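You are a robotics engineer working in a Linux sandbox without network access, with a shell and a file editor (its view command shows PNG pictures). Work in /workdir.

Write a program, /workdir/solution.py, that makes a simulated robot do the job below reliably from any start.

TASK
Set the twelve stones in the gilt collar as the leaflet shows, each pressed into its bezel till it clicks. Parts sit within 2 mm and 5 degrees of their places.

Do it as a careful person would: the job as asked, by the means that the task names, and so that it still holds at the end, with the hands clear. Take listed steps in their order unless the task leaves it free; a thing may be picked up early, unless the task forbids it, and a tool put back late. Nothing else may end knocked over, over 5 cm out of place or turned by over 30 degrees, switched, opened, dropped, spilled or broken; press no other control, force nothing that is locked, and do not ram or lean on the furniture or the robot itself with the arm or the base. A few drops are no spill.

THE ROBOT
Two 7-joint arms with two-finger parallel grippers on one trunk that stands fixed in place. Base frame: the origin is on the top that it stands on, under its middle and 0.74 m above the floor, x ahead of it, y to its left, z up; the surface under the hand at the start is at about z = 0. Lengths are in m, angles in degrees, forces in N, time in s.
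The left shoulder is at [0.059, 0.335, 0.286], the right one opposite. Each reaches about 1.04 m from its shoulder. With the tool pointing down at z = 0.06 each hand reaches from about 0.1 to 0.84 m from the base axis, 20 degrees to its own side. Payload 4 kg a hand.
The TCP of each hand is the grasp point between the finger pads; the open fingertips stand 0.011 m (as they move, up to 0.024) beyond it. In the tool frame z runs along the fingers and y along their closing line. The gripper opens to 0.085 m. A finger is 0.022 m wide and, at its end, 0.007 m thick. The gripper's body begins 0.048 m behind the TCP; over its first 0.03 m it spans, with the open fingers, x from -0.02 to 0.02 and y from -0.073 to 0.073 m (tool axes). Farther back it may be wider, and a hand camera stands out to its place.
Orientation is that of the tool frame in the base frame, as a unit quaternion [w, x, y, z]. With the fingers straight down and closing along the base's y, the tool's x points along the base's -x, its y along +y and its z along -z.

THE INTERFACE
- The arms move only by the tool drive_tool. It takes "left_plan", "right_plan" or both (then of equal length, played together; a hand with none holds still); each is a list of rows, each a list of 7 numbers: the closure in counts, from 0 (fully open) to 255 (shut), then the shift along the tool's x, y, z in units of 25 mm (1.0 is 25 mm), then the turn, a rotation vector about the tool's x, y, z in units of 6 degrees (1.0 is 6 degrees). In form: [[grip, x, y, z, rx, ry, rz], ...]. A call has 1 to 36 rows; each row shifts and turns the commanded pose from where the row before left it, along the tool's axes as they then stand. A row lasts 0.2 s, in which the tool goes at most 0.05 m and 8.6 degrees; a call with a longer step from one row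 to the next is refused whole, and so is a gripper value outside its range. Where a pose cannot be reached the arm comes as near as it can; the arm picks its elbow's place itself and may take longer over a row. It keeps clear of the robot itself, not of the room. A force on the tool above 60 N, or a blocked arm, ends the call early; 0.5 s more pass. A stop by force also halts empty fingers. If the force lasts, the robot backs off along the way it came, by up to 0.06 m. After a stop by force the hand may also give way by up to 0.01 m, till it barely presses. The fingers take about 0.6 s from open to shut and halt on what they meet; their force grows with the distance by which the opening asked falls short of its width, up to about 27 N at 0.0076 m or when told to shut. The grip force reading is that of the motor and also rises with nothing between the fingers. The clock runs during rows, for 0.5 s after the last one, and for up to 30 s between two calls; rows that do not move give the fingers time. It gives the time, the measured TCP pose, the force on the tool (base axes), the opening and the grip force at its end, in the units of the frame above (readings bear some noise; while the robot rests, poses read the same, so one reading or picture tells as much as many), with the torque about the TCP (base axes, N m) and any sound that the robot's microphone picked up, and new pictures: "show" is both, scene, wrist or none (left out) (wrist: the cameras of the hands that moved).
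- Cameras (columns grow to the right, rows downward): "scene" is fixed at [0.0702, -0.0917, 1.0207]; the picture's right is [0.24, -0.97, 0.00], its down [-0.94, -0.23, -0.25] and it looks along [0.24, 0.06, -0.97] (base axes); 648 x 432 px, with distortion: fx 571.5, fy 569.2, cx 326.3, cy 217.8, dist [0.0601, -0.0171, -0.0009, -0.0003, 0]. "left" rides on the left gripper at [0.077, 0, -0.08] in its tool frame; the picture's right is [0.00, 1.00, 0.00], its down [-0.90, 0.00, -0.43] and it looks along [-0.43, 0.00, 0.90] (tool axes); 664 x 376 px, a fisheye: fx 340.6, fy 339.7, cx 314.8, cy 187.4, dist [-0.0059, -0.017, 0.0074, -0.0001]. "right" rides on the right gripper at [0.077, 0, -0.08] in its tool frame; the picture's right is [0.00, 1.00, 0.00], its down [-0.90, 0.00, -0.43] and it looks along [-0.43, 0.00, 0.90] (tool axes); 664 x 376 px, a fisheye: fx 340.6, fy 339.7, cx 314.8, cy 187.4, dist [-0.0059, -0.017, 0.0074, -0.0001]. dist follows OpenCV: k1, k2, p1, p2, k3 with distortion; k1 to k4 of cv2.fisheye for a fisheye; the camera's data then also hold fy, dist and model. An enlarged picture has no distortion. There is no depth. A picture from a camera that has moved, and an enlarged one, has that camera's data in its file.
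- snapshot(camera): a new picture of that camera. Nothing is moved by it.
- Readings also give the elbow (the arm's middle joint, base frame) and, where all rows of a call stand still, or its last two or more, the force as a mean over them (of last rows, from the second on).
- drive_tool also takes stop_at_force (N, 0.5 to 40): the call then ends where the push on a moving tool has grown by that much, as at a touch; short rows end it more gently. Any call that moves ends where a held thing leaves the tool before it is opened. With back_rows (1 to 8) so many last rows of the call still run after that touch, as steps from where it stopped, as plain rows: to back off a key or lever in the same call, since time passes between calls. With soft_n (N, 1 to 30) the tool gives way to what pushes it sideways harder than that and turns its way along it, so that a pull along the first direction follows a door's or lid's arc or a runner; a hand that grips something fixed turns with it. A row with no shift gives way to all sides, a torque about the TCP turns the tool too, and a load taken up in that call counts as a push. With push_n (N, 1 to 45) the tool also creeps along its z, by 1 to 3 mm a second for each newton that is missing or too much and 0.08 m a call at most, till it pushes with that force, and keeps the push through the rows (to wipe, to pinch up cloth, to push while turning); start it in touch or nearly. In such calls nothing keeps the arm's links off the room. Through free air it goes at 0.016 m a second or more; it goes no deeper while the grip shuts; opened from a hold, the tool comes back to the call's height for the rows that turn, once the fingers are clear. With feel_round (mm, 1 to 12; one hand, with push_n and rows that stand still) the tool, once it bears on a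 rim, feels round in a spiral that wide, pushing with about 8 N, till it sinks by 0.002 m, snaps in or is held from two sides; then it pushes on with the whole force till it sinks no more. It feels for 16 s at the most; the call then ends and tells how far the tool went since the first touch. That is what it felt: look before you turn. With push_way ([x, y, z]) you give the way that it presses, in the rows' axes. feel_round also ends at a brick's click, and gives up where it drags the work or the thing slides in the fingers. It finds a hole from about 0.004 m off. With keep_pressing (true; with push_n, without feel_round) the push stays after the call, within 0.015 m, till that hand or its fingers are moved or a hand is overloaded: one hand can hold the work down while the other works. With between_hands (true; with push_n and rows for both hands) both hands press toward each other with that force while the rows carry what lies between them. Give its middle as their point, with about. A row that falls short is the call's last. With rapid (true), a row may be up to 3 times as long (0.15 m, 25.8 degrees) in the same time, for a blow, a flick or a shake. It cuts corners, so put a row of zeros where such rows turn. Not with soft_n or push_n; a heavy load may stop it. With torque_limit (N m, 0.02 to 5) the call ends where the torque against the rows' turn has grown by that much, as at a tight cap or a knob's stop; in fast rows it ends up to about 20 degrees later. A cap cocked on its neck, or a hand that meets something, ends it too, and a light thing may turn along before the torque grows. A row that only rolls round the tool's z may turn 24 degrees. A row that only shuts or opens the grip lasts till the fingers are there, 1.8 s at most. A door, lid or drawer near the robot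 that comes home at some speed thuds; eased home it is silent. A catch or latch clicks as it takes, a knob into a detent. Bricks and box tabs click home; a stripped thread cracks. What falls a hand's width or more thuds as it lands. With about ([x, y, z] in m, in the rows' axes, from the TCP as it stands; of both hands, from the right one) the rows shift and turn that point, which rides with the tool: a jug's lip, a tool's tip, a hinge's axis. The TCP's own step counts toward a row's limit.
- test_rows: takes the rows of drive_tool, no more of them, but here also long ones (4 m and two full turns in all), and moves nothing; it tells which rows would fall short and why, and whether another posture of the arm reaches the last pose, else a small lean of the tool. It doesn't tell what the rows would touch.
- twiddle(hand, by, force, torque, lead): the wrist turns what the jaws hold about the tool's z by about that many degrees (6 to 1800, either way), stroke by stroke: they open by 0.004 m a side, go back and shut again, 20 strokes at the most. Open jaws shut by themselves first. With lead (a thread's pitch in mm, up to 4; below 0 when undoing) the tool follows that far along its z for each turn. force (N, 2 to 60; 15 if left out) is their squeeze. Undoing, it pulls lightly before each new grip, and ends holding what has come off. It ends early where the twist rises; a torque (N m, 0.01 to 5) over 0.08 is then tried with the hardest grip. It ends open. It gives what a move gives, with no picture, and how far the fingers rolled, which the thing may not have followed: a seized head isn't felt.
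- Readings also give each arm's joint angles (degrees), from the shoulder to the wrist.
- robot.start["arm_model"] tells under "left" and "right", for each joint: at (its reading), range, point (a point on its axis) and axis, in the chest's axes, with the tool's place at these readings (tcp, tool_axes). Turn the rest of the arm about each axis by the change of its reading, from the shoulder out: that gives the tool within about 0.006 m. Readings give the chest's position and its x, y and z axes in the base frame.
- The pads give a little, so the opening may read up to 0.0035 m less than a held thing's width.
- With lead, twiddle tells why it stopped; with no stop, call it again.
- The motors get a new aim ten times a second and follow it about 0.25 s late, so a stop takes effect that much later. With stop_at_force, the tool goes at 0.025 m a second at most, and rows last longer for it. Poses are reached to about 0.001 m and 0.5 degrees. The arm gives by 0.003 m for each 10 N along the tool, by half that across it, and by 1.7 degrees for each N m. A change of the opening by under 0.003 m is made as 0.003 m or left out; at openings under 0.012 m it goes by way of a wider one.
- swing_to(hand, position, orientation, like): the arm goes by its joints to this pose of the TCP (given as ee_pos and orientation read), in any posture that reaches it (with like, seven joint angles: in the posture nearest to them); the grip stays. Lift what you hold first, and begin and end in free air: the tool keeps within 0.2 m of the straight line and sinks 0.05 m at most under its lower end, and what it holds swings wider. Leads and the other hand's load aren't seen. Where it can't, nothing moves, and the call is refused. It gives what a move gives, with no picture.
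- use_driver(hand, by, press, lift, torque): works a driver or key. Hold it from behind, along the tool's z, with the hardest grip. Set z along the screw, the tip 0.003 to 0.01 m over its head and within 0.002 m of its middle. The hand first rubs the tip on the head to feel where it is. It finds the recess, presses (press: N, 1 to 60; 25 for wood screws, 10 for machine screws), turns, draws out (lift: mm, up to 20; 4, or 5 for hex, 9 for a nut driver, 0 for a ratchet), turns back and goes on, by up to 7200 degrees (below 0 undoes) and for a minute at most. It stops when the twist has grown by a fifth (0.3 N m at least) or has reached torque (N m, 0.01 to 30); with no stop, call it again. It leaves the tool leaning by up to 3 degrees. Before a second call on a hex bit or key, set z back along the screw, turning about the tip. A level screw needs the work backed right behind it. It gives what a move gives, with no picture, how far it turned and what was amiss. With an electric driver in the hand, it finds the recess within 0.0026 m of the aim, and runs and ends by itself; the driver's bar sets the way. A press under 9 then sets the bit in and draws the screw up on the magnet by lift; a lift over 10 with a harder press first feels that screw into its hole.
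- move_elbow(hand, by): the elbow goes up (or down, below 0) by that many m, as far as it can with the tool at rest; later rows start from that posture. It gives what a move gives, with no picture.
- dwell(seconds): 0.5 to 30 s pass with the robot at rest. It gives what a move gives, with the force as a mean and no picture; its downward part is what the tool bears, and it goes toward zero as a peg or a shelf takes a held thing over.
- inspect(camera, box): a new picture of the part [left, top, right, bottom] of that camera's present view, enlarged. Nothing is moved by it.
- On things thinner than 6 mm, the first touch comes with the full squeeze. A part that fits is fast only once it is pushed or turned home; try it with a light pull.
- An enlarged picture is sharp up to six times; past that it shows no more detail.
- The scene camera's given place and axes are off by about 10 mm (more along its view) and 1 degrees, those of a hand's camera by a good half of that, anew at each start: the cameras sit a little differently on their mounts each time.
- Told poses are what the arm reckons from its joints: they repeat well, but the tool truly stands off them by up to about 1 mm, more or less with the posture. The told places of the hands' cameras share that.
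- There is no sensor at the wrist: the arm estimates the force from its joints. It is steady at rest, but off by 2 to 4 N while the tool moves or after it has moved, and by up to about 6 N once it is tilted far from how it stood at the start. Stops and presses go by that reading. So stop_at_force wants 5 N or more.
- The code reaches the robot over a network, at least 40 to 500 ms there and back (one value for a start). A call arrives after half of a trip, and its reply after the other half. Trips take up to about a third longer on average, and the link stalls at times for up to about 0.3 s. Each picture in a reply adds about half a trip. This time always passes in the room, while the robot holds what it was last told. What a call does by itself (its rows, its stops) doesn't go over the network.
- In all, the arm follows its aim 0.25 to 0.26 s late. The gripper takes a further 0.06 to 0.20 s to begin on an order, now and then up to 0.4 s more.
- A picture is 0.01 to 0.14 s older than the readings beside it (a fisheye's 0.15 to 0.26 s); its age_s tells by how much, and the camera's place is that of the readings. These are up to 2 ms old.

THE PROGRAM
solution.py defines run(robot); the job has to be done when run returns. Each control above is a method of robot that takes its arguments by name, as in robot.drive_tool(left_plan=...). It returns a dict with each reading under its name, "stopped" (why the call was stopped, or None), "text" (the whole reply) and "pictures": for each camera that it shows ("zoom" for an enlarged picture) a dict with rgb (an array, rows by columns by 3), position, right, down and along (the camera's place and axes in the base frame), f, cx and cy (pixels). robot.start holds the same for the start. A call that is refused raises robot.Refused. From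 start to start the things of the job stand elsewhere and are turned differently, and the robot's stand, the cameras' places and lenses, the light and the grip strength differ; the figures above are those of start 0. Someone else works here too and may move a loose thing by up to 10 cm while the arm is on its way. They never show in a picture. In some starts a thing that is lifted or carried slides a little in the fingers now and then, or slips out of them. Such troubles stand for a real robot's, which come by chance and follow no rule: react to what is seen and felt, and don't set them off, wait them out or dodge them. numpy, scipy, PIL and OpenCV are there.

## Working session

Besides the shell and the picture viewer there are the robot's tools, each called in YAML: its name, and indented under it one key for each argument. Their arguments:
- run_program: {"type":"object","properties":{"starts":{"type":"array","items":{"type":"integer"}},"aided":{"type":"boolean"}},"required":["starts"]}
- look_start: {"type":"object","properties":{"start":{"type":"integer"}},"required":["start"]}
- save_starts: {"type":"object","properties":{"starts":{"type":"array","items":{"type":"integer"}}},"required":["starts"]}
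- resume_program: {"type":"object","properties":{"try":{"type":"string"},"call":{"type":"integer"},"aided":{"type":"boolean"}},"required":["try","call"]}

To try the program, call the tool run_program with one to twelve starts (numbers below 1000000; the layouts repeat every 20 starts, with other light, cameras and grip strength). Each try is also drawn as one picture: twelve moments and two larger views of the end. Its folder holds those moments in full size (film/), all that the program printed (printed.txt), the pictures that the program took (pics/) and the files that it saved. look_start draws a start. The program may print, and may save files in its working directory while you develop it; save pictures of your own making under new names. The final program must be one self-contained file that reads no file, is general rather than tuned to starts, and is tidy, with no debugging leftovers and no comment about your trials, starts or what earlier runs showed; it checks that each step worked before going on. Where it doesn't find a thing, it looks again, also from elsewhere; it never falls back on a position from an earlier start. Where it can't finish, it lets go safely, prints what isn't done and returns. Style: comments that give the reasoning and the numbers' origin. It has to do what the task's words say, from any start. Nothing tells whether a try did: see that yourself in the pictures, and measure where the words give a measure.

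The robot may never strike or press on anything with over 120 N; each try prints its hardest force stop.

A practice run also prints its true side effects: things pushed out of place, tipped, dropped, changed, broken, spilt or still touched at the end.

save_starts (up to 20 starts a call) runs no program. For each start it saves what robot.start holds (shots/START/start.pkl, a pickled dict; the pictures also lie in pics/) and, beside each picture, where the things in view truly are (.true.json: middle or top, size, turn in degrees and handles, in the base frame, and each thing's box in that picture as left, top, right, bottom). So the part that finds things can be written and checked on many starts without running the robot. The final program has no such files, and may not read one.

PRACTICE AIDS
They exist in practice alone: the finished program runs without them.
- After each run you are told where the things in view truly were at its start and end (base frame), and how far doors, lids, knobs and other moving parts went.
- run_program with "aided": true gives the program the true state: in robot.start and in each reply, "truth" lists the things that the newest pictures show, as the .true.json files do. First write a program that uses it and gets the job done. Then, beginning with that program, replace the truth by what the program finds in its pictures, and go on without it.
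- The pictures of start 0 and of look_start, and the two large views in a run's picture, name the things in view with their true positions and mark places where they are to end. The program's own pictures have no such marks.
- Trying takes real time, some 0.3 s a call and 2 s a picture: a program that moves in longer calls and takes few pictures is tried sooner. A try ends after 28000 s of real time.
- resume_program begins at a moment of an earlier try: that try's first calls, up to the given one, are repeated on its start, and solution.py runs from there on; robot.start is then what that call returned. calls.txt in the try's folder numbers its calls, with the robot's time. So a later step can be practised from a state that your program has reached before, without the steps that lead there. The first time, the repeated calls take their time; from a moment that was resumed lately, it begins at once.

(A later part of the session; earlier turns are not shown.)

```bash
cd /workdir; cat src/p3_stone.py src/p4_arm.py
```

```text
Stone = namedtuple('Stone', 'kind foot')


def slopes(image, blur):
    """An image's change along columns and along rows, over one width of the blur."""
    image = cv2.GaussianBlur(image, (0, 0), blur)
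    return [np.atleast_3d(np.gradient(image, axis=axis)) * blur for axis in (1, 0)]


def round_spots(view, middle, half):
    """Points, at half a stone's height, round which the picture's edges run in a ring of a
    stone's size, each with its kind, the best first. Only the edges' direction counts, so a white
    stone on the white table shows as well as a red one."""
    points = table_map(Frame(*middle[:2], 0), half, MM, 8 * MM)
    blur = 0.4 * view.pixels_per_mm(middle * [1, 1, 0])
    pixels = view.project(points)
    x, y = slopes(sample(cv2.GaussianBlur(view.tones, (0, 0), blur), pixels), 1.0)
    # Doubling its angle makes an edge's direction the same whichever side is the brighter.
    direction = ((x + 1j * y) ** 2).sum(-1) / ((x * x + y * y).sum(-1) + 0.02 ** 2)
    offsets = np.add.outer(1j * np.arange(-20, 21), np.arange(-20, 21))
    spots = []
    for kind, colour in colour_maps(view.rgb).items():
        ring = abs(abs(offsets) - kind.radius / MM - 0.7) < 1.6
        weights = ring * np.exp(2j * np.angle(offsets)) / ring.sum()
        score = (cv2.filter2D(direction.real, -1, weights.real)
                 + cv2.filter2D(direction.imag, -1, weights.imag))
        inside = round(1.2 * kind.radius / MM)
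        score *= cv2.blur(sample(colour, pixels), (inside, inside)) > 0.5
        peaks = (score > 0.17) & (score >= cv2.dilate(score, np.ones((15, 15))))
        spots += [(score[k], kind, points[k]) for k in zip(*np.nonzero(peaks))]
    return [spot[1:] for spot in sorted(spots, key=lambda spot: -spot[0])]


def best_shift(view, image, points, across, reach, blur):
    """The level shift, within reach, that lays an outline best on the image's edges, and how
    clear these are on average (0 to 1). Each point counts by at most 1, so that a few strong
    edges of other things cannot outvote it. A one-channel image must rise along across; in a
    colour image any change across the outline counts, and any change along it counts against."""
    scale = view.pixels_per_mm(points.mean(0))
    pixels = view.project(points)
    border = int(2 * reach / MM * scale) + 12
    left, top = np.clip(pixels.min(0).astype(int) - border, 0, np.array(image.shape[1::-1]) - 3)
    right, bottom = np.maximum(pixels.max(0).astype(int) + border, [left + 3, top + 3])
    changes = slopes(image[top:bottom, left:right], max(0.9, blur * scale))
    per_shift = np.stack([view.project(points + MM * way) - pixels for way in np.eye(3)[:2]]) / MM
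    best = np.zeros(2)
    for half, step in ((reach, 0.25 * MM), (0.25 * MM, 0.05 * MM)):
        span = np.arange(-half, half + step / 2, step)
        shifts = best + grid(span, span)
        moved = pixels - [left, top] + np.tensordot(shifts, per_shift, 1)
        x, y = (np.atleast_3d(sample(change, moved)) for change in changes)
        rise, drift = x * across[:, :1] + y * across[:, 1:], x * across[:, 1:] - y * across[:, :1]
        if image.ndim == 2:
            score = (rise / (abs(rise) + 0.03)).mean((1, 2))
        else:
            score = ((norm(rise) - norm(drift)) / (norm(rise) + norm(drift) + 0.02)).mean(1)
        best = shifts[score.argmax()]
    return np.r_[best, 0], float(score.max())


def stone_outline(view, stone):
    """The points of an upright stone that bound it in the picture, and the way out at each."""
    radius, height = stone.kind.radius, stone.kind.height
    arc = np.linspace(0, 1.5, 12)
    dome = zip(radius * np.cos(arc), STONE_WALL + (height - STONE_WALL) * np.sin(arc))
    rings = [(radius, STONE_CHAMFER), *dome]
    surface = stone.foot + np.concatenate([circle(96) * r + UP * z for r, z in rings])
    outward = circle(64)[:, :2]
    return surface[(view.project(surface) @ outward.T).argmax(0)], outward


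def fit_stone(view, stone, reach, hidden=None):
    """The stone where its outline fits the picture best, and how clear that outline is. hidden
    tells which points cannot be seen; 60 % of the outline must be left."""
    points, across = stone_outline(view, stone)
    seen = view.shows(points) & ~(hidden(points) if hidden else np.zeros(len(points), bool))
    if seen.mean() < 0.6:
        return stone, 0.0
    shift, score = best_shift(view, view.tones, points[seen], across[seen], reach, 0.25)
    return Stone(stone.kind, stone.foot + shift), score


def contrast(view, stone):
    """By how much a stone's tone differs from that of most of what is round it."""
    points, outward = stone_outline(view, stone)
    pixels = view.project(points)
    middle = pixels.mean(0)
    inner = middle + (pixels - middle) * np.array([0.3, 0.5, 0.7])[:, None, None]
    outer = pixels + outward * np.array([3, 4, 5])[:, None, None] * view.pixels_per_mm(stone.foot)
    tone = np.median(sample(view.tones, inner), axis=(0, 1))
    return float(np.percentile(norm(sample(view.tones, outer).mean(0) - tone), 30))


def fit_bezel(view, kind, seat):
    """The middle of an empty bezel's floor, near seat, and how clear its edges are. The gilt
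    mirrors the dark hand, so brightness tells little; but the walls, which mirror gilt in gilt,
    are more orange than rim and floor in any light."""
    outward = circle(48)
    sight = seat - view.origin
    facing = outward @ sight / -sight[2]
    far, near, rim = outward[facing > 0.1], outward[facing < -0.1], seat + UP * (RIM - FLOOR)
    points = np.concatenate([rim + outward * (kind.radius + MOUTH),
                             seat + far * (kind.radius + THROAT),
                             rim + near * (kind.radius + LIP)])
    _, across = edge_normals(view, points, np.concatenate([outward, -far, -near]))
    shift, score = best_shift(view, -view.tones[..., 1] / 4, points, across, 6 * MM, 0.13)
    return seat + shift, score


# ---------------------------------------------------------------------------------- planning

class Room:
    """What a hand and its arm must keep clear of: the table, boxes, upright posts and rods."""

    def __init__(self):
        self.boxes, self.posts, self.rods = [], [], []

    def add_box(self, origin, axes, low, high):
        low, high = np.array(low), np.array(high)
        self.boxes.append((origin + axes @ (low + high) / 2, axes, (high - low) / 2))

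    def add_post(self, foot, radius, top):
        self.posts.append((foot[0], foot[1], radius, top))

    def add_trunk(self):
        """The trunk's foot, neck, plate and pole, measured in pictures."""
        self.add_post((0, 0), 0.05, 0.048)
        self.add_post((0, 0), 0.04, 0.09)
        self.add_box(np.zeros(3), np.eye(3), (-0.14, -0.028, 0.088), (0.077, 0.028, 0.11))
        self.rods.append((np.array([-0.005, 0, 0.11]), np.array([-0.25, 0, 0.95]), 0.028))

    def add_jig(self, jig):
        self.add_box(jig.origin, jig.axes, -BOARD, BOARD)
        self.add_post(jig.to_base([DISC_U, 0, 0]), DISC_RADIUS, JIG_TOP)
        for side in (1, -1):   # the four stops, 64 mm long and 13 mm wide
            u, v = np.sort(side * np.array([0.106, 0.12])), (-0.033, 0.033)
            self.add_box(jig.origin, jig.axes, (u[0], v[0], 0), (u[1], v[1], JIG_TOP))
            self.add_box(jig.origin, jig.axes, (v[0], u[0], 0), (v[1], u[1], JIG_TOP))

    def add_easel(self, foot, right, left):
        """A leaning face like the leaflet's, with all that is behind it."""
        axes = foot.axes @ Rotation.from_euler('y', LEAFLET_LEAN, degrees=True).as_matrix()
        length = LEAFLET_HEIGHT / np.cos(np.radians(LEAFLET_LEAN))
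        self.add_box(foot.origin, axes, (0, right, -0.1), (0.2, left, length))

    def distance(self, points):
        """From each point to the nearest thing; below 0 inside it."""
        x, y, z = np.moveaxis(points, -1, 0)
        nearest = z.copy()
        for middle, axes, half in self.boxes:
            out = abs((points - middle) @ axes) - half
            nearest = np.minimum(nearest, norm(np.maximum(out, 0)) + np.minimum(out.max(-1), 0))
        for post_x, post_y, radius, top in self.posts:
            aside, over = np.hypot(x - post_x, y - post_y) - radius, z - top
            outside = (aside > 0) & (over > 0)
            nearest = np.minimum(nearest, np.where(outside, np.hypot(aside, over),
                                                   np.maximum(aside, over)))
        for start, end, radius in self.rods:
            nearest = np.minimum(nearest, rod_distance(points, start, end) - radius)
        return nearest

    def hides(self, points, eye):
        """Whether something stands between the points and a camera."""
        share = np.linspace(0.04, 1, 60)[:, None, None]
        return (self.distance(points + (eye - points) * share) < 0).any(0)


def rod_distance(points, start, end):
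    way = end - start
    share = ((points - start) * way).sum(-1) / (way * way).sum(-1)
    return norm(points - start - np.clip(share, 0, 1)[..., None] * way)


def hand_body(opening):
    """The hand as balls [x, y, z, radius] in the tool frame, from the description and from
    pictures of one hand taken by the other. The radii hold a margin, 1 mm at the fingers."""
    half, tip = opening / 2 / MM, tip_reach(opening) / MM
    balls = [(0, 0, -z, 43) for z in (80, 110, 140, 170, 200, 230, 260)]
    balls += [(0, 0, -310, 62), (-42, 0, -102, 31), (82, 0, -100, 31), (55, 0, -105, 24)]
    for side in (1, -1):
        for back, thick in ((0, 7), (10, 7.5), (20, 12)):
            balls += [(x, side * (half + y), tip - back, 1)
                      for x in (-11, -4, 4, 11) for y in (0, thick)]
        balls += [(x, side * (half + 13), tip - back, 16) for x in (-7, 7) for back in (34, 50)]
        balls += [(0, side * (half / 2 + 32), -50, 25), (0, side * 48, -75, 26),
                  (55, side * 22, -155, 33)]
    return np.array(balls) * MM


def hand_gap(poses, body, room):
    """The clearance of the hand alone at each pose."""
    centres = poses[:, None, :3] + body[:, :3] @ tool_axes(poses).transpose(0, 2, 1)
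    return (room.distance(centres) - body[:, 3]).min(1)


class Arm:
    """One arm's kinematics, for many postures at once. Joint angles are in radians."""
    LINK_RADIUS = 0.06
    LIMIT_MARGIN = np.radians(5)

    def __init__(self, start, name):
        model = start['arm_model'][name]
        chest, axes = np.array(start['chest position']), np.array(start['chest axes'])
        self.home = np.radians(model['at'])
        self.low, self.high = np.radians(model['range']).T
        self.points = np.array(model['point']) @ axes + chest
        self.axes = unit(np.array(model['axis']) @ axes)
        self.tcp = np.array(model['tcp']) @ axes + chest
        self.tool = Rotation.from_matrix((np.array(model['tool_axes']) @ axes).T).as_matrix()
        self.column = np.array([*self.points[0, :2], self.points[1, 2]])
        self.dice = np.random.default_rng(0)

    def forward(self, angles):
        """The TCP, the tool's axes, and each joint's point and axis."""
        turn, shift = np.tile(np.eye(3), (len(angles), 1, 1)), np.zeros((len(angles), 3))
        points, axes = [], []
        for point, axis, angle in zip(self.points, self.axes, (angles - self.home).T):
            points.append(turn @ point + shift)
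            axes.append(turn @ axis)
            turn = turn @ Rotation.from_rotvec(np.outer(angle, axis)).as_matrix()
            shift = points[-1] - turn @ point
        return turn @ self.tcp + shift, turn @ self.tool, np.stack(points, 1), np.stack(axes, 1)

    def approach(self, angles, poses, steps):
        """Steps of least joint motion toward the poses, which is how the robot follows rows.
        Returns the angles, and whether they are there and clear of the joints' ends."""
        for step in range(steps + 1):
            tcp, tool, points, axes = self.forward(angles)
            twist = Rotation.from_matrix(tool_axes(poses) @ tool.transpose(0, 2, 1)).as_rotvec()
            error = np.hstack([poses[:, :3] - tcp, twist])
            if step == steps:
                return angles, (norm(error) < 0.002) & (self.slack(angles) > self.LIMIT_MARGIN)
            effect = np.concatenate([np.cross(axes, tcp[:, None] - points), axes], -1)
            square = effect.transpose(0, 2, 1) @ effect + 1e-5 * np.eye(6)
            change = (effect @ np.linalg.solve(square, error[..., None]))[..., 0]
            angles = angles + change / np.maximum(1, abs(change).max(1, keepdims=True) / 0.4)

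    def may_reach(self, poses):
        """The elbow's range keeps the wrist, 0.31 m behind the TCP, in a shell round the shoulder."""
        span = norm(poses[:, :3] - 0.31 * tool_axes(poses)[..., 2] - self.column)
        return (span > 0.275) & (span < 0.72)

    def slack(self, angles):
        return np.minimum(angles - self.low, self.high - angles).min(1)

    def postures(self, poses):
        """A posture for each pose, from a random one with the elbow up, and whether it is good."""
        spread = np.array([0.8, 0.5, 0.8, 0.3, 0.6, 0.4, 3.0])
        angles = self.home + spread * self.dice.normal(size=(len(poses), 7))
        angles, _ = self.approach(angles, poses, 25)
        return self.approach(np.radians(wrap(np.degrees(angles))), poses, 0)

    def gap(self, angles, body, room):
        """The clearance of hand and arm from the room, and of the hand from the upper arm."""
        tcp, tool, points, _ = self.forward(angles)
        centres = tcp[:, None] + body[:, :3] @ tool.transpose(0, 2, 1)
        shoulder, elbow, wrist = points[:, 1:2], points[:, 3:4], points[:, 5:6]
        share = np.linspace(0, 1, 7)[:, None]
        links = np.concatenate([shoulder + (elbow - shoulder) * share[3:],
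                                elbow + (wrist - elbow) * share[1:-1]], 1)
        free = np.minimum(room.distance(centres), rod_distance(centres, shoulder, elbow) - 0.05)
        return np.minimum((free - body[:, 3]).min(1), room.distance(links).min(1) - self.LINK_RADIUS)

    def trace(self, angles, routes, body, room):
        """Follow each route (a row of poses) from its posture. Returns the last postures and a
        cost: joint travel, nearness to the joints' ends, and infinity where it does not go."""
        angles, cost = angles.copy(), np.zeros(len(angles))
        slack, gap = self.slack(angles), self.gap(angles, body, room)
        for start, end in zip(routes.transpose(1, 0, 2), routes.transpose(1, 0, 2)[1:]):
            way = end - start
            counts = np.ceil(np.maximum(norm(way[:, :3]) / 0.025, norm(way[:, 3:]) / 12))
            for step in range(1, int(counts.max()) + 1):
                live = np.flatnonzero(np.isfinite(cost) & (counts >= step))
                if len(live) == 0:
                    break
                poses = start[live] + way[live] * (step / counts[live, None])
                moved, good = self.approach(angles[live], poses, 2)
                needed = np.minimum(gap[live] - 0.2 * MM, 0)   # a hand that is too near may leave
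                gap[live] = self.gap(moved, body, room)
                good &= gap[live] > needed
                cost[live] += np.where(good, 0.15 * abs(moved - angles[live]).max(1), np.inf)
                angles[live] = moved
                slack[live] = np.minimum(slack[live], self.slack(moved))
        return angles, cost + 0.5 * ramp(slack, np.radians(25), 0) + self.awkwardness(angles)

    def awkwardness(self, angles):
        """A low elbow comes near the things on the table, and a twisted arm soon runs out of turn."""
        elbow = self.forward(angles)[2][:, 3]
        twist = abs(angles[:, [0, 2, 4]]).max(1)
        return ramp(elbow[:, 2] - self.column[2], 0.25, 0.0) + ramp(twist, 1.9, 3.0)

    def swing_is_clear(self, start, end, body, room):
        """A swing moves all joints evenly; it keeps 15 mm more than rows do once under way."""
        share = np.linspace(0, 1, 31)[1:]
        gaps = self.gap(start + np.outer(share, end - start), body, room)
        return (gaps > 0.015 * ramp(np.minimum(share, 1 - share), 0, 0.2)).all()


# ------------------------------------------------------------------------------------ moving

class Hand:
    """One hand of the robot: its rows, its camera, and getting it from place to place."""

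    def __init__(self, robot, name):
        self.robot, self.name = robot, name
        self.arm = Arm(robot.start, name)
        self.reading = robot.start
        self.lens = robot.start['pictures'][name]
        self.mount = np.zeros(6)
        self.jig = None             # where this hand's camera sees the jig, once calibrated
        self.parked = None          # the arm's angles when it was last out of the way
        self.opening = FULL_OPENING
        self.squeeze = False
        self.clicked = False        # whether a click was heard since this was last cleared
        self.aim = self.measured()  # rows go on from the commanded pose, which is not told
        self.aim_is_stale = False

    def read(self, name):
        return np.array(self.reading[f'{self.name}_{name}'])

    def measured(self):
        w, x, y, z = self.read('orientation')
        return self.read('ee_pos'), Rotation.from_quat([x, y, z, w])

    def pose(self):
        axes = self.aim[1].as_matrix()
        turn = np.arctan2([-axes[0, 1], axes[2, 0]], [axes[1, 1], -axes[2, 2]])
        return np.r_[self.aim[0], np.degrees(turn)]

    def angles(self):
        return np.radians(self.read('joint angles'))

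    def closure(self):
        return 255 if self.squeeze else round(255 * (1 - self.opening / FULL_OPENING))

    def rows_to(self, poses, stride, degrees=7.5):
        """Rows through the poses, of at most stride and degrees each, and the aim after each."""
        rows, aims, (place, turn) = [], [], self.aim
        start = self.pose()
        for end in poses:
            count = int(np.ceil(max(norm(end[:3] - start[:3]) / stride,
                                    norm(end[3:] - start[3:]) / degrees, 1e-3)))
            for pose in np.linspace(start, end, count + 1)[1:]:
                aims.append((pose[:3], Rotation.from_matrix(tool_axes(pose))))
                shift = turn.inv().apply(pose[:3] - place) / 0.025
                twist = (turn.inv() * aims[-1][1]).as_rotvec(degrees=True) / 6
                rows.append([self.closure(), *shift.tolist(), *twist.tolist()])
                place, turn = aims[-1]
            start = end
        return rows, aims

    def drive(self, rows, **options):
        self.reading = self.robot.drive_tool(**{f'{self.name}_plan': rows}, **options)
        self.clicked |= any(word in str(self.reading.get('heard')) for word in ('snap', 'click'))
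        return self.reading['stopped']

    def rest(self, count=1, **options):
        return self.drive([[self.closure(), 0, 0, 0, 0, 0, 0]] * count, **options)

    def follow(self, poses, stride, **options):
        """Drive through the poses, whose yaws go on from the present one. Returns why the robot
        stopped, or None."""
        rows, aims = self.rows_to(poses, stride)
        for first in range(0, len(rows), 36):
            stopped = self.drive(rows[first:first + 36], **options)
            if stopped:
                self.aim, self.aim_is_stale = self.measured(), True
                return stopped
        self.aim = aims[-1]
        return None

    def move(self, pose, stride=0.02, **options):
        """Drive straight to a pose, by the shorter turn."""
        pose, yaw = np.array(pose), self.pose()[3]
        pose[3] = yaw + wrap(pose[3] - yaw)
        return self.follow([pose], stride, **options)

    def settle(self):
        """In free air, pull the supposed aim toward the measured pose. Friction scatters that by
        half a millimetre, so it is followed fully only when the aim is known to be off."""
        place, turn = self.measured()
        far = self.aim_is_stale or norm(place - self.aim[0]) > 1.5 * MM
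        gain = 1.0 if far else 0.3
        twist = (self.aim[1].inv() * turn).as_rotvec()
        self.aim = (self.aim[0] + gain * (place - self.aim[0]),
                    self.aim[1] * Rotation.from_rotvec(gain * twist))
        self.aim_is_stale = False

    def rise(self, by):
        stopped = self.move(raised(self.pose(), by))
        self.settle()
        return stopped

    def open_to(self, opening):
        self.opening, self.squeeze = opening, False
        self.rest()

    def shut(self):
        self.squeeze = True
        self.rest()
        self.opening = float(self.read('width'))

    def ways_by_rows(self, routes, hub):
        """Ways to each route's first pose: either way round in yaw; level or over a height;
        straight, or bent over the hub or to a side. Returns the ways, their routes' numbers and
        a cost for the detour. A load stays as low as it can."""
        here, ways, numbers, costs = self.pose(), [], [], []
        for number, goal in enumerate(routes[:, 0]):
            short = wrap(goal[3] - here[3])
            middle = (here[:2] + goal[:2]) / 2
            aside = 0.1 * unit(np.cross(UP, goal[:3] - here[:3]))[:2]
            bends = [(middle, 0, 0), (hub[:2], 0, 0.1)]
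            if self.squeeze:
                bends += [(middle + aside, 0, 0.15), (middle - aside, 0, 0.15), (hub[:2], 0.2, 3)]
            else:
                bends += [(middle, 0.2, 0.1), (hub[:2], 0.36, 0.2)]
            for turn in (short, short - np.copysign(360, short)):
                end = np.r_[goal[:3], here[3] + turn, goal[4]]
                for place, height, cost in bends:
                    way = np.array([here, here, (here + end) / 2, end, end])
                    way[1:4, 2] = max(here[2], end[2], height)
                    way[2, :2] = place
                    ways.append(way)
                    numbers.append(number)
                    costs.append(cost)
        return np.array(ways), np.array(numbers), np.array(costs)

    def options_by_swing(self, routes, costs, room, body):
        """Postures from which the routes can be followed, as (cost, route's number, angles),
        cheapest first."""
        numbers = np.arange(360) % len(routes)
        angles, good = self.arm.postures(routes[numbers, 0])
        good &= self.arm.gap(angles, body, room) > 0
        if not good.any():
            return []
        numbers, angles = numbers[good], angles[good]
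        total = costs[numbers] + self.arm.trace(angles, routes[numbers], body, room)[1]
        total += 0.15 * abs(angles - self.angles()).max(1)
        return [(total[k], numbers[k], angles[k]) for k in total.argsort() if np.isfinite(total[k])]

    def swing(self, pose, angles):
        x, y, z, w = Rotation.from_matrix(tool_axes(pose)).as_quat().tolist()
        try:
            self.reading = self.robot.swing_to(hand=self.name, position=pose[:3].tolist(),
                                               orientation=[w, x, y, z],
                                               like=np.degrees(angles).tolist())
        except self.robot.Refused:
            return False
        self.aim, self.aim_is_stale = (pose[:3], Rotation.from_matrix(tool_axes(pose))), False
        return True

    def can_follow(self, poses):
        """Whether the robot, too, finds these poses in reach, tried in long rows."""
        rows, _ = self.rows_to(poses, 0.1, 25)
        reply = self.robot.test_rows(**{f'{self.name}_plan': rows[:36]})
        return 'fall short' not in reply['text']

    def go(self, routes, costs, room, hub):
        """Go to the first pose of a route that the arm can follow to its end, the cheapest that
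        it finds. Rows are preferred; a swing changes the posture, and may end higher up. Returns
        the route's number, or None where there is no way."""
        body, stride = hand_body(self.opening), 0.02 if self.squeeze else 0.04
        ways, numbers, detours = self.ways_by_rows(routes[:24], hub)
        onward = routes[numbers, 1:] - routes[numbers, :1] + ways[:, -1:]
        starts = np.tile(self.angles(), (len(ways), 1))
        total = costs[numbers] + detours + self.arm.trace(
            starts, np.concatenate([ways, onward], 1), body, room)[1]
        options = [(total[k], numbers[k], ways[k], None) for k in total.argsort()[:4]
                   if np.isfinite(total[k])]
        swing_cost = 3.0 if self.squeeze else 0.7
        if not options or options[0][0] > costs.min() + swing_cost + 0.4:
            for lift in (0.0, 0.12):
                longer = np.concatenate([raised(routes[:, :1], lift), routes], 1)
                options += [(cost + swing_cost + lift, number, longer[number, :2], angles)
                            for cost, number, angles
                            in self.options_by_swing(longer, costs, room, body)[:40]]
        for _, number, way, angles in sorted(options, key=lambda option: option[0]):
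            if angles is None and self.can_follow(way[1:]):
                self.arrive(self.follow(straightened(way), stride), way[-1])
                return number
            if (angles is not None and self.arm.swing_is_clear(self.angles(), angles, body, room)
                    and self.swing(way[0], angles)):
                self.arrive(self.reading['stopped'] or self.move(way[1], stride), way[1])
                return number
        return None

    def reach(self, routes, costs, room, hub):
        """As go; where there is no way from here, try from higher up and from over the hub."""
        over_hub = np.array([[[*hub[:2], 0.3, yaw, 0]] for yaw in range(0, 360, 30)])
        for stations in (None, raised(self.pose(), 0.1)[None, None], over_hub):
            if stations is None or self.go(stations, np.zeros(len(stations)), room, hub) is not None:
                number = self.go(routes, costs, room, hub)
                if number is not None:
                    return number
        raise Trouble(f'the {self.name} arm finds no clear way to {routes[0, 0, :3].round(3)}')

    def arrive(self, stopped, goal):
        if not stopped and norm(self.read('ee_pos') - goal[:3]) > 2 * MM:
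            self.rest(3)   # after a long sweep the arm may still be catching up
        self.settle()
        if stopped or norm(self.read('ee_pos') - goal[:3]) > 0.008:
            raise Trouble(f'the {self.name} hand stopped on its way: {stopped or "it fell short"}')

    def look(self, box=None):
        """A picture from the hand's camera: the whole, or the box enlarged."""
        if box is None:
            return View(self.robot.snapshot(camera=self.name)['pictures'][self.name], self.mount)
        reply = self.robot.inspect(camera=self.name, box=[int(edge) for edge in box])
        return View(reply['pictures']['zoom'], self.mount)

    def look_round(self, point, half):
        """An enlarged picture of what lies within about half (m) of a point."""
        place, turn = self.measured()
        down = np.cross(CAMERA_ALONG, [0, 1, 0])
        now = dict(self.lens, position=place + turn.apply(CAMERA), right=turn.apply([0, 1, 0]),
                   down=turn.apply(down), along=turn.apply(CAMERA_ALONG))
        view = View(now, self.mount)
        size = np.array(view.rgb.shape[1::-1])
        pixels = min(half / MM * view.pixels_per_mm(point), size[1] / 2)
        middle = np.clip(view.project(point), pixels, size - pixels)
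        return self.look([*(middle - pixels), *(middle + pixels)])

    def in_own_way(self, points, eye):
        """Whether the fingers stand between the points and this hand's camera."""
        place, turn = self.measured()
        eye, points = turn.inv().apply(eye - place), turn.inv().apply(points - place)
        x, y, z = np.moveaxis(eye + unit(points - eye) * np.linspace(0.05, 0.16, 45)[:, None, None], -1, 0)
        outside = abs(y) - self.opening / 2
        return ((abs(x) < 0.02) & (z < tip_reach(self.opening) + 0.002)
                & (outside > -0.002) & (outside < 0.03)).any(0)


def straightened(way):
    """The poses of a way after its first, without those that repeat the one before."""
    keep = [end for start, end in zip(way, way[1:]) if abs(end - start).max() > 1e-4]
    return keep or [way[-1]]
```

```bash
cd /workdir; cat src/p5_job.py
```

```text
# ----------------------------------------------------------------------------------- the job

# Where the camera looks for stones, in the jig's frame: u, v, height, and the hand's yaw. The
# first four cover the table round the jig; the rest see it again from other sides and nearer.
SURVEY = [(0.05, -0.2, 0.35, 0), (-0.17, -0.18, 0.35, 0), (-0.17, 0.18, 0.35, 0),
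          (0.05, 0.2, 0.35, 0), (0.1, 0.0, 0.33, 0), (-0.12, 0.0, 0.4, 0),
          (-0.05, -0.33, 0.3, 90), (-0.2, -0.12, 0.28, 90), (-0.2, 0.12, 0.28, 90),
          (-0.05, 0.33, 0.3, 90), (-0.3, -0.15, 0.35, 0), (-0.3, 0.15, 0.35, 0)]


def opening_for(stone):
    """The fingers leave 6 mm a side round a stone on the table; on the jig there is room for 3."""
    return 2 * stone.kind.radius + (6 * MM if stone.foot[2] > 0 else 12 * MM)


class Job:
    def __init__(self, robot):
        self.robot = robot
        self.hands = [Hand(robot, 'right'), Hand(robot, 'left')]
        self.hand = None      # the one at work; the other is parked
        self.jig = None
        self.leaflet = None
        self.loose = []       # the stones seen lying about
        self.done = []        # the bezels whose stones have clicked home
        self.held = None      # the foot of the held stone, in the tool frame
        self.debug = []
        self.lost = []        # where stones were last, that have been moved or have slipped
        self.failed = []      # (hand, place) of each attempt to take a stone that did not work

    # ---- the room

    def other(self, hand):
        return self.hands[hand is self.hands[0]]

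    def fixtures(self, hand):
        """The robot, with the other arm as it stands while this hand works, the jig and the leaflet."""
        room = Room()
        room.add_trunk()
        for each in self.hands:
            column = each.arm.column
            room.add_post(column, 0.05, column[2])
            room.rods.append((column - 0.02 * UP, column + 0.02 * UP, 0.075))
        other = self.other(hand)
        angles = other.parked if other is self.hand else other.angles()
        if angles is not None:
            tcp, tool, points, _ = other.arm.forward(angles[None])
            chain = [*points[0, [1, 3, 5]], tcp[0], tcp[0] + tool[0] @ CAMERA]
            room.rods += [(start, end, 0.07) for start, end in zip(chain, chain[1:])]
        if self.jig:
            room.add_jig(self.jig)
        if self.leaflet:
            room.add_easel(self.leaflet, -LEAFLET_HALF_WIDTH, LEAFLET_HALF_WIDTH)
        return room

    def room(self, hand, but=None):
        """All that is or may be in the hand's way, but one stone."""
        room, jig = self.fixtures(hand), self.jig
        # The wall is behind the leaflet, and other work stands along it and far to the sides.
        room.add_box(jig.origin, jig.axes, (0.355, -2, 0), (2, 2, 2))
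        room.add_easel(Frame(*jig.to_base([0.2 if self.leaflet else 0.14, 0, 0])[:2], jig.yaw), -2, 2)
        for near, far in ((0.46, 2), (-2, -0.46)):
            room.add_easel(Frame(*jig.to_base([0.16, 0, 0])[:2], jig.yaw), near, far)
        for near, far in ((0.58, 2), (-2, -0.58)):
            room.add_box(jig.origin, jig.axes, (-2, near, 0), (2, far, 0.2))
        for stone in self.loose + [Stone(bezel.kind, self.seat(bezel)) for bezel in self.done]:
            if stone is not but:
                room.add_post(stone.foot, stone.kind.radius, stone.foot[2] + stone.kind.height)
        return room

    def seat(self, bezel):
        """The middle of a bezel's floor."""
        return self.jig.to_base([bezel.u, bezel.v, FLOOR])

    def reach(self, hand, routes, costs, but=None):
        """Take the hand to the start of one of the routes; returns that route."""
        order = [k for k in np.argsort(costs) if hand.arm.may_reach(routes[k]).all()][:60]
        if not order:
            raise Trouble(f'{routes[0, 0, :3].round(3)} is out of the {hand.name} arm\'s reach')
        hub = self.jig.to_base([-0.03, 0, 0]) if self.jig else np.array([0.35, 0, 0])
        routes = routes[order]
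        return routes[hand.reach(routes, costs[order], self.room(hand, but), hub)]

    def park(self, hand):
        """Take a hand up and out to its own side."""
        side = np.sign(hand.arm.column[1])
        choices = grid((90, 70, 110, 130, 50), (0.38, 0.28), np.arange(0, 360, 60))
        bearing, radius, yaw = np.radians(choices[:, 0]), choices[:, 1], choices[:, 2]
        poses = np.column_stack([hand.arm.column[0] + radius * np.cos(bearing),
                                 hand.arm.column[1] + radius * np.sin(bearing) * side,
                                 np.full(len(yaw), 0.42), yaw, 0 * yaw])
        clear = hand_gap(poses, hand_body(FULL_OPENING), self.room(hand)) > 0.02
        costs = abs(choices[:, 0] - 90) / 50 + (0.38 - radius) * 4
        self.reach(hand, poses[clear, None], costs[clear])
        hand.parked = hand.angles()

    def use(self, hand):
        """Make a hand the one at work."""
        if hand is not self.hand:
            self.park(self.other(hand))
            self.hand = hand
        if hand.jig is None:
            self.calibrate()
        self.jig = hand.jig

    # ---- looking

    def aim_camera(self, target, distance, yaws, pitch):
        """Point the camera at a target, with the hand at or near one of the yaws."""
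        choices = grid(yaws, (0, 15, -15, 30, -30), (0, 12, -12))
        turns = np.column_stack([self.jig.yaw + choices[:, 0] + choices[:, 1], pitch + choices[:, 2]])
        poses = poses_for(target, turns, CAMERA + distance * CAMERA_ALONG)
        self.reach(self.hand, poses[:, None], abs(choices[:, 1:]).sum(1) / 40)

    def locate_jig(self):
        """Find the jig roughly: in the first pictures, or else from raised and turned hands."""
        def search(pictures):
            return max((find_jig(View(picture), Frame(0.35, 0, 0), 0.35, np.arange(-180, 180, 5))
                        for picture in pictures), key=lambda match: match[1])

        jig, score = search(self.robot.start['pictures'].values())
        for hand in self.hands:
            hand.rise(0.1)
        for turn in (0, 25, -50):
            if score > 0.7:
                break
            for hand in self.hands:
                hand.move(hand.pose() + [-0.04, 0, 0, turn, 8])
            jig, score = search([hand.look().picture for hand in self.hands]
                                + [self.robot.snapshot(camera='scene')['pictures']['scene']])
        if score < 0.55:
            raise Trouble('the jig is not in sight')
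        self.jig = jig

    def calibrate(self):
        """Find the camera's true mount, and the jig, from views of the felt with the hand turned
        and leaning in different ways."""
        hand, sights = self.hand, []
        hand.open_to(FULL_OPENING)
        for yaw, pitch, distance in ((0, 20, 0.3), (60, 0, 0.27), (120, 25, 0.3), (170, 5, 0.28),
                                     (90, 10, 0.32), (30, 10, 0.33), (0, 0, 0.3)):
            middle = self.jig.to_base([0, 0, BOARD[2]])
            try:
                self.aim_camera(middle, distance, (yaw, -yaw), pitch)
            except Trouble:
                continue
            picture = hand.look_round(middle, 0.16).picture
            edges = measure_felt(picture, hand.mount, self.jig)
            if edges is None:
                continue
            sights.append((picture, edges))
            hand.mount, self.jig, misfit = fit_mount(sights, self.jig)
            if len(sights) >= 4 and misfit < 1.0:
                hand.jig = self.jig
                return
        raise Trouble(f'the {hand.name} camera does not get enough clear views of the jig')

    def locate_leaflet(self):
        """Without a sure match, the room keeps the leaflet's place free right behind the jig."""
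        for left, pitch in ((0, -12), (0.08, -20), (-0.08, -5)):
            self.aim_camera(self.jig.to_base([0.2, left, 0.12]), 0.4, (0,), pitch)
            foot, score = find_leaflet(self.hand.look(), self.jig)
            if score > 0.4:
                self.leaflet = foot
                return

    def ground(self, point):
        """The height of what a stone would stand on at a point."""
        u, v, _ = self.jig.from_base(point)
        if abs(u) > BOARD[0] or abs(v) > BOARD[1]:
            return 0.0
        if np.hypot(u - DISC_U, v) < DISC_RADIUS:
            return JIG_TOP
        return FLOOR if np.hypot((u + 0.02) / 0.086, v / 0.104) < 1 and u < 0.022 else BOARD[2]

    def stones_in(self, view, middle, half):
        """The stones that a picture shows within half (m) of a point, but those that are set."""
        hand, room, found = self.hand, self.fixtures(self.hand), []
        taken = [Stone(bezel.kind, self.seat(bezel)) for bezel in self.done]

        def hidden(points):
            return room.hides(points, view.origin) | hand.in_own_way(points, view.origin)

        for kind, point in round_spots(view, middle, half):
            # A stone on the jig is higher up along the same line of sight.
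            sight = (view.origin - point) / (view.origin[2] - point[2])
            height = self.ground(point) and self.ground(point + sight * FLOOR)
            foot = point + sight * height - point[2] * UP
            if any(norm((foot - other.foot)[:2]) < other.kind.radius + 0.5 * kind.radius
                   for other in found + taken):
                continue
            stone, score = fit_stone(view, Stone(kind, foot), 5 * MM, hidden)
            self.debug.append((stone, score))
            # Empty bezels and screws are round too, but hardly differ from what is round them.
            needed = 0.15 if kind is WHITE and height == 0 else 0.85
            if score > 0.38 and contrast(view, stone) > needed:
                found.append(stone)
        return found

    def note_stones(self, view, middle, half):
        """Add the stones that a picture shows to the loose ones, in place of older sightings."""
        for stone in self.stones_in(view, middle, half):
            self.loose = [each for each in self.loose if norm((each.foot - stone.foot)[:2])
                          > 0.8 * (each.kind.radius + stone.kind.radius)] + [stone]

    def look_from(self, u, v, height, yaw):
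        """Look down on the table from about this place in the jig's frame."""
        choices = grid((0, 180), (0, 20, -20), (0, 0.06), (1, 0.7))
        places = np.column_stack([u + 0 * choices[:, 0], v * choices[:, 3], height + choices[:, 2]])
        # At a pitch of 15 degrees the part of the picture that is free of the fingers faces down.
        turns = np.column_stack([self.jig.yaw + yaw + choices[:, 0] + choices[:, 1], 15 + 0 * places[:, 0]])
        poses = poses_for(self.jig.to_base(places), turns, CAMERA)
        costs = abs(choices[:, 1]) / 50 + choices[:, 2] * 6 + (1 - choices[:, 3]) * 2
        self.reach(self.hand, poses[:, None], costs)
        middle = self.hand.lens['cx']
        view = self.hand.look([middle - 205, 0, middle + 205, 310])
        self.note_stones(view, view.origin, 0.3)

    def missing(self):
        wanted = [bezel.kind for bezel in BEZELS if bezel not in self.done]
        seen = [stone.kind for stone in self.loose]
        return [kind for kind in KINDS if seen.count(kind) < wanted.count(kind)]

    def survey(self, at_least=0):
        """Look over the table till all stones that are still to be set are seen."""
        self.hand.open_to(FULL_OPENING)
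        first = [(*self.jig.from_base(place)[:2], 0.26, 0) for place in self.lost]
        self.lost = []
        for number, viewpoint in enumerate(first + SURVEY):
            if number >= at_least and not self.missing():
                return
            try:
                self.look_from(*viewpoint)
            except Trouble:
                continue

    # ---- taking a stone

    def grasps(self, hand, stone):
        """Routes (over the stone, at the stone) for gripping it, and their costs. Where room is
        tight the pads sit off its middle, or the hand leans, which means a second grip later."""
        yaw, pitch, offset = grid(np.arange(0, 360, 15), np.arange(-40, 41, 10), (0, 3, -3, 6, -6)).T
        tips = np.column_stack([offset * MM, 0 * yaw, tip_reach(2 * stone.kind.radius) + 0 * yaw])
        poses = poses_for(stone.foot + TIP_HEIGHT * UP, np.column_stack([yaw, pitch]), tips)
        routes = np.stack([raised(poses, CARRY_HEIGHT - stone.foot[2]), poses], 1)
        room, body = self.room(hand, stone), hand_body(opening_for(stone))
        gaps = np.minimum(hand_gap(poses, body, room), hand_gap(routes[:, 0], body, room))
        costs = (0.08 * abs(offset) + (pitch != 0) * (1.5 + 0.02 * abs(pitch))
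                 + 1.5 * ramp(gaps, 4 * MM, 0) + abs(wrap(yaw - hand.pose()[3])) / 2000)
        good = (gaps > 0) & hand.arm.may_reach(poses) & hand.arm.may_reach(routes[:, 0])
        order = [k for k in np.argsort(costs) if good[k]][:60]
        return routes[order], costs[order]

    def choose(self, kind):
        """The stone of this kind, and the hand, with the easiest grip."""
        best = (np.inf, None, None)
        for hand in (self.hand, self.other(self.hand)):
            for stone in self.loose:
                change = (hand is not self.hand) + 1.5 * sum(
                    who is hand and norm(place - stone.foot) < 0.01 for who, place in self.failed)
                if stone.kind is not kind or best[0] < change + 1.0:
                    continue
                routes, costs = self.grasps(hand, stone)
                if len(routes) == 0:
                    continue
                options = hand.options_by_swing(routes, costs, self.room(hand, stone),
                                                hand_body(opening_for(stone)))
                if options and options[0][0] + change < best[0]:
                    best = (options[0][0] + change, stone, hand)
        if best[1] is None:
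            raise Trouble(f'no {kind.name} stone is seen where a hand can grip it')
        return best[1:]

    def forget(self, stone):
        self.loose = [each for each in self.loose if each is not stone]

    def go_over(self, stone):
        routes, costs = self.grasps(self.hand, stone)
        if len(routes) == 0:
            raise Trouble(f'there is no room to grip the {stone.kind.name} stone')
        return self.reach(self.hand, routes, costs, stone)

    def look_again(self, stone):
        """The stone as seen from right above it, for it may have been moved."""
        self.forget(stone)
        view = self.hand.look_round(stone.foot, 0.055)
        self.note_stones(view, stone.foot, 0.07)
        for each in self.loose:
            if each.kind is stone.kind and norm(each.foot - stone.foot) < 0.02:
                return each
        self.lost.append(stone.foot)
        raise Trouble(f'the {stone.kind.name} stone is no longer where it was')

    def pick(self, stone):
        """Grip the stone and lift it to the carrying height."""
        hand, kind = self.hand, stone.kind
        hand.open_to(opening_for(stone))
        self.go_over(stone)
        stone = self.look_again(stone)
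        over, at = self.go_over(stone)
        if hand.move(at, stride=5 * MM, stop_at_force=8):
            raise Trouble(f'the fingers met something on the way down to the {kind.name} stone')
        hand.settle()
        hand.shut()
        self.forget(stone)
        place, turn = hand.measured()
        self.held = turn.inv().apply(stone.foot - place) * [1, 0, 1]   # the fingers centre it
        self.check_grip(kind)
        hand.move(over)
        self.check_grip(kind)

    def check_grip(self, kind):
        if abs(self.hand.read('width') - 2 * kind.radius) > 2 * MM:
            self.held = None
            self.lost.append(self.hand.read('ee_pos'))
            raise Trouble(f'the {kind.name} stone is not between the fingers')

    def empty_hand(self, kind):
        """After a failed step: go up to the carrying height, and put down what is still held."""
        hand = self.hand
        if self.held is not None:
            self.check_grip(kind)
        elif hand.squeeze:
            hand.open_to(float(hand.read('width')) + 5 * MM)
        missing = CARRY_HEIGHT + tip_reach(0.02) - hand.pose()[2]
        if missing > 0:
            hand.rise(missing + TIP_HEIGHT)
        if self.held is not None:
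            self.put_down(kind)

    def put_down(self, kind):
        """Stand the held stone on a free part of the table, where a plain grip can take it."""
        hand = self.hand
        spots = self.jig.to_base(grid(np.arange(-0.2, 0.07, 0.03), np.arange(-0.3, 0.31, 0.03), [0]))
        room = self.room(hand)
        upright = np.column_stack([spots + 0.03 * UP, np.zeros((len(spots), 2))])
        low = np.array([room.distance(spots + way * 0.035 + 0.01 * UP) for way in circle(12)]).min(0)
        free = ((low > 0.009) & (room.distance(spots + 0.01 * UP) > 0.009)
                & (room.distance(spots + 0.12 * UP) > 0.1) & hand.arm.may_reach(upright))
        here = hand.pose()
        spots = spots[free][np.argsort(norm(spots[free] - here[:3]))[:5]]
        if len(spots) == 0:
            raise Trouble('there is no free place to put a stone down')
        number, yaw = grid(range(len(spots)), here[3] + np.arange(-180, 180, 30)).T
        places = spots[number.astype(int)]
        poses = poses_for(places, np.column_stack([yaw, here[4] + 0 * yaw]), self.held)
        routes = np.stack([raised(poses, CARRY_HEIGHT), poses], 1)
        over, at = self.reach(hand, routes, 0.05 * number + abs(yaw - here[3]) / 1000)
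        self.check_grip(kind)
        hand.move(raised(at, 8 * MM))
        hand.move(raised(at, -3 * MM), stride=1.5 * MM, stop_at_force=5)
        place, turn = hand.measured()
        self.loose.append(Stone(kind, (place + turn.apply(self.held)) * [1, 1, 0]))
        hand.open_to(2 * kind.radius + 12 * MM)
        self.held = None
        hand.move(over)
        hand.settle()

    # ---- setting a stone

    def carry_to(self, bezel):
        """Carry the stone to just short of its bezel, so that the camera sees both, with the
        fingers turned to where they have most room beside the neighbours."""
        hand, seat = self.hand, self.seat(bezel)
        turns = grid(np.arange(0, 360, 15), [0])
        seated = poses_for(seat, turns, self.held)
        gaps = hand_gap(seated, hand_body(2 * bezel.kind.radius + 5 * MM), self.room(hand))
        short = poses_for(seat, turns, self.held + [2 * bezel.kind.radius - 5 * MM, 0, 0])
        lift = CARRY_HEIGHT - FLOOR
        routes = np.stack([raised(short, lift), raised(seated, lift), raised(seated, 2 * MM)], 1)
        good = gaps > 0
        if not good.any():
            raise Trouble(f'there is no room for the fingers at the {bezel.kind.name} bezel')
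        self.reach(hand, routes[good], 2 * ramp(gaps[good], 4 * MM, 0))
        self.check_grip(bezel.kind)

    def see_bezel(self, bezel):
        """The middle of the bezel's floor, and where the stone now sits in the fingers. Both come
        from one picture, so that what is left of the camera's error cancels."""
        hand, seat, kind = self.hand, self.seat(bezel), bezel.kind
        place, turn = hand.measured()
        foot = place + turn.apply(self.held)
        view = hand.look_round(0.6 * seat + 0.4 * foot, 0.048)
        stone, score = fit_stone(view, Stone(kind, foot), 5 * MM)
        if score < 0.3:
            raise Trouble(f'the {kind.name} stone does not sit straight in the fingers')
        self.held = turn.inv().apply(stone.foot - place)
        seat, score = fit_bezel(view, kind, seat)
        if score < 0.2:
            raise Trouble(f'the {kind.name} bezel is not clearly seen')
        return seat

    def height_of(self, point):
        """How high a point of the tool frame is."""
        place, turn = self.hand.measured()
        return (place + turn.apply(point))[2]

    def press(self, foot, forces):
        """Push harder step by step till the click; then take the push off. The arm gives by
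        0.3 mm for each newton, so its aim is that far too deep by then. A stone stops 1.7 mm short
        of the floor till it clicks; if it is deeper without a click, it is the fingers that bear."""
        hand = self.hand
        for force in forces:
            if not hand.clicked and (force == forces[0] or self.height_of(foot) > FLOOR - 0.2 * MM):
                hand.rest(8, push_n=force)
        spring = 0.3 * MM * max(hand.read('ft_force')[2], 0)
        hand.drive([[hand.closure(), 0, 0, -spring / 0.05, 0, 0, 0]] * 2)
        hand.aim, hand.aim_is_stale = hand.measured(), True

    def press_on_dome(self, kind, seat):
        """Press a stone that was let go in its bezel with the tips of the shut fingers."""
        hand, foot = self.hand, np.array([0, 0, tip_reach(0) + kind.height])
        seated = poses_for(seat, hand.pose()[None, 3:], foot)[0]
        hand.move(raised(seated, 12 * MM), stride=5 * MM)
        hand.settle()
        hand.open_to(0.0)
        touched = hand.move(raised(seated, -3 * MM), stride=1.2 * MM, stop_at_force=6)
        if touched and self.height_of(foot) < RIM + 0.5 * MM:
            self.press(foot, (20, 32, 45))

    def insert(self, bezel):
        """Lower the held stone into its bezel and press it home."""
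        hand, kind = self.hand, bezel.kind
        self.carry_to(bezel)
        seat = self.see_bezel(bezel)
        seated = poses_for(seat, hand.pose()[None, 3:], self.held)[0]
        hand.follow([raised(seated, CARRY_HEIGHT - FLOOR), raised(seated, 9 * MM)], 0.01)
        self.check_grip(kind)
        hand.settle()
        hand.clicked = False
        hand.move(raised(seated, -3 * MM), stride=1.2 * MM, stop_at_force=6)
        self.check_grip(kind)
        if self.height_of(self.held) > RIM - 0.8 * MM and not hand.clicked:
            hand.rest(8, push_n=10, feel_round=3)
        self.press(self.held, (15, 25, 35))
        if not hand.clicked and self.height_of(self.held) > RIM - 0.8 * MM:
            raise Trouble(f'the {kind.name} stone does not go into its bezel')
        place, turn = hand.measured()
        seat[:2] = (place + turn.apply(self.held))[:2]
        hand.open_to(2 * kind.radius + 5 * MM)
        self.held = None
        if not hand.clicked:   # it has slid up between the fingers
            self.press_on_dome(kind, seat)
        hand.rise(0.04)
        if not hand.clicked:
            self.lost.append(seat)
            raise Trouble(f'the {kind.name} stone did not click')
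        self.done.append(bezel)

    def fill(self, bezel):
        """Set one stone, beginning anew from what is seen whenever a step fails."""
        kind = bezel.kind
        for _ in range(12):
            try:
                self.empty_hand(kind)
                if self.lost or not any(stone.kind is kind for stone in self.loose):
                    self.survey()
                stone, hand = self.choose(kind)
                self.failed.append((hand, stone.foot))
                self.use(hand)
                self.pick(stone)
                self.failed.pop()
                # A stone taken with a leaning hand, or off the jig, is first stood on the table.
                if abs(hand.pose()[4]) < 3 and stone.foot[2] == 0:
                    self.insert(bezel)
                    return
            except Trouble as trouble:
                print(f'Trying again: {trouble}.')
        raise Trouble(f'a {kind.name} stone could not be set')

    def work(self):
        self.locate_jig()
        # The arm that stands farther from the wall has more room.
        self.use(min(self.hands, key=lambda hand: round(self.jig.from_base(hand.arm.column)[0], 1)))
        self.locate_leaflet()
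        self.survey(at_least=4)
        for bezel in BEZELS:
            self.fill(bezel)

    def finish(self):
        if self.hand is not None:
            self.aim_camera(self.jig.to_base([-0.045, 0, RIM]), 0.22, (0, 180), 20)
            self.hand.look_round(self.jig.to_base([-0.045, 0, RIM]), 0.1)


def run(robot):
    job = Job(robot)
    try:
        job.work()
    except Trouble as trouble:
        print(f'Stopped: {trouble}.')
    job.finish()
    left = [bezel.kind.name for bezel in BEZELS if bezel not in job.done]
    print(f'Not set: {", ".join(left)}.' if left else 'All twelve stones clicked home.')
```

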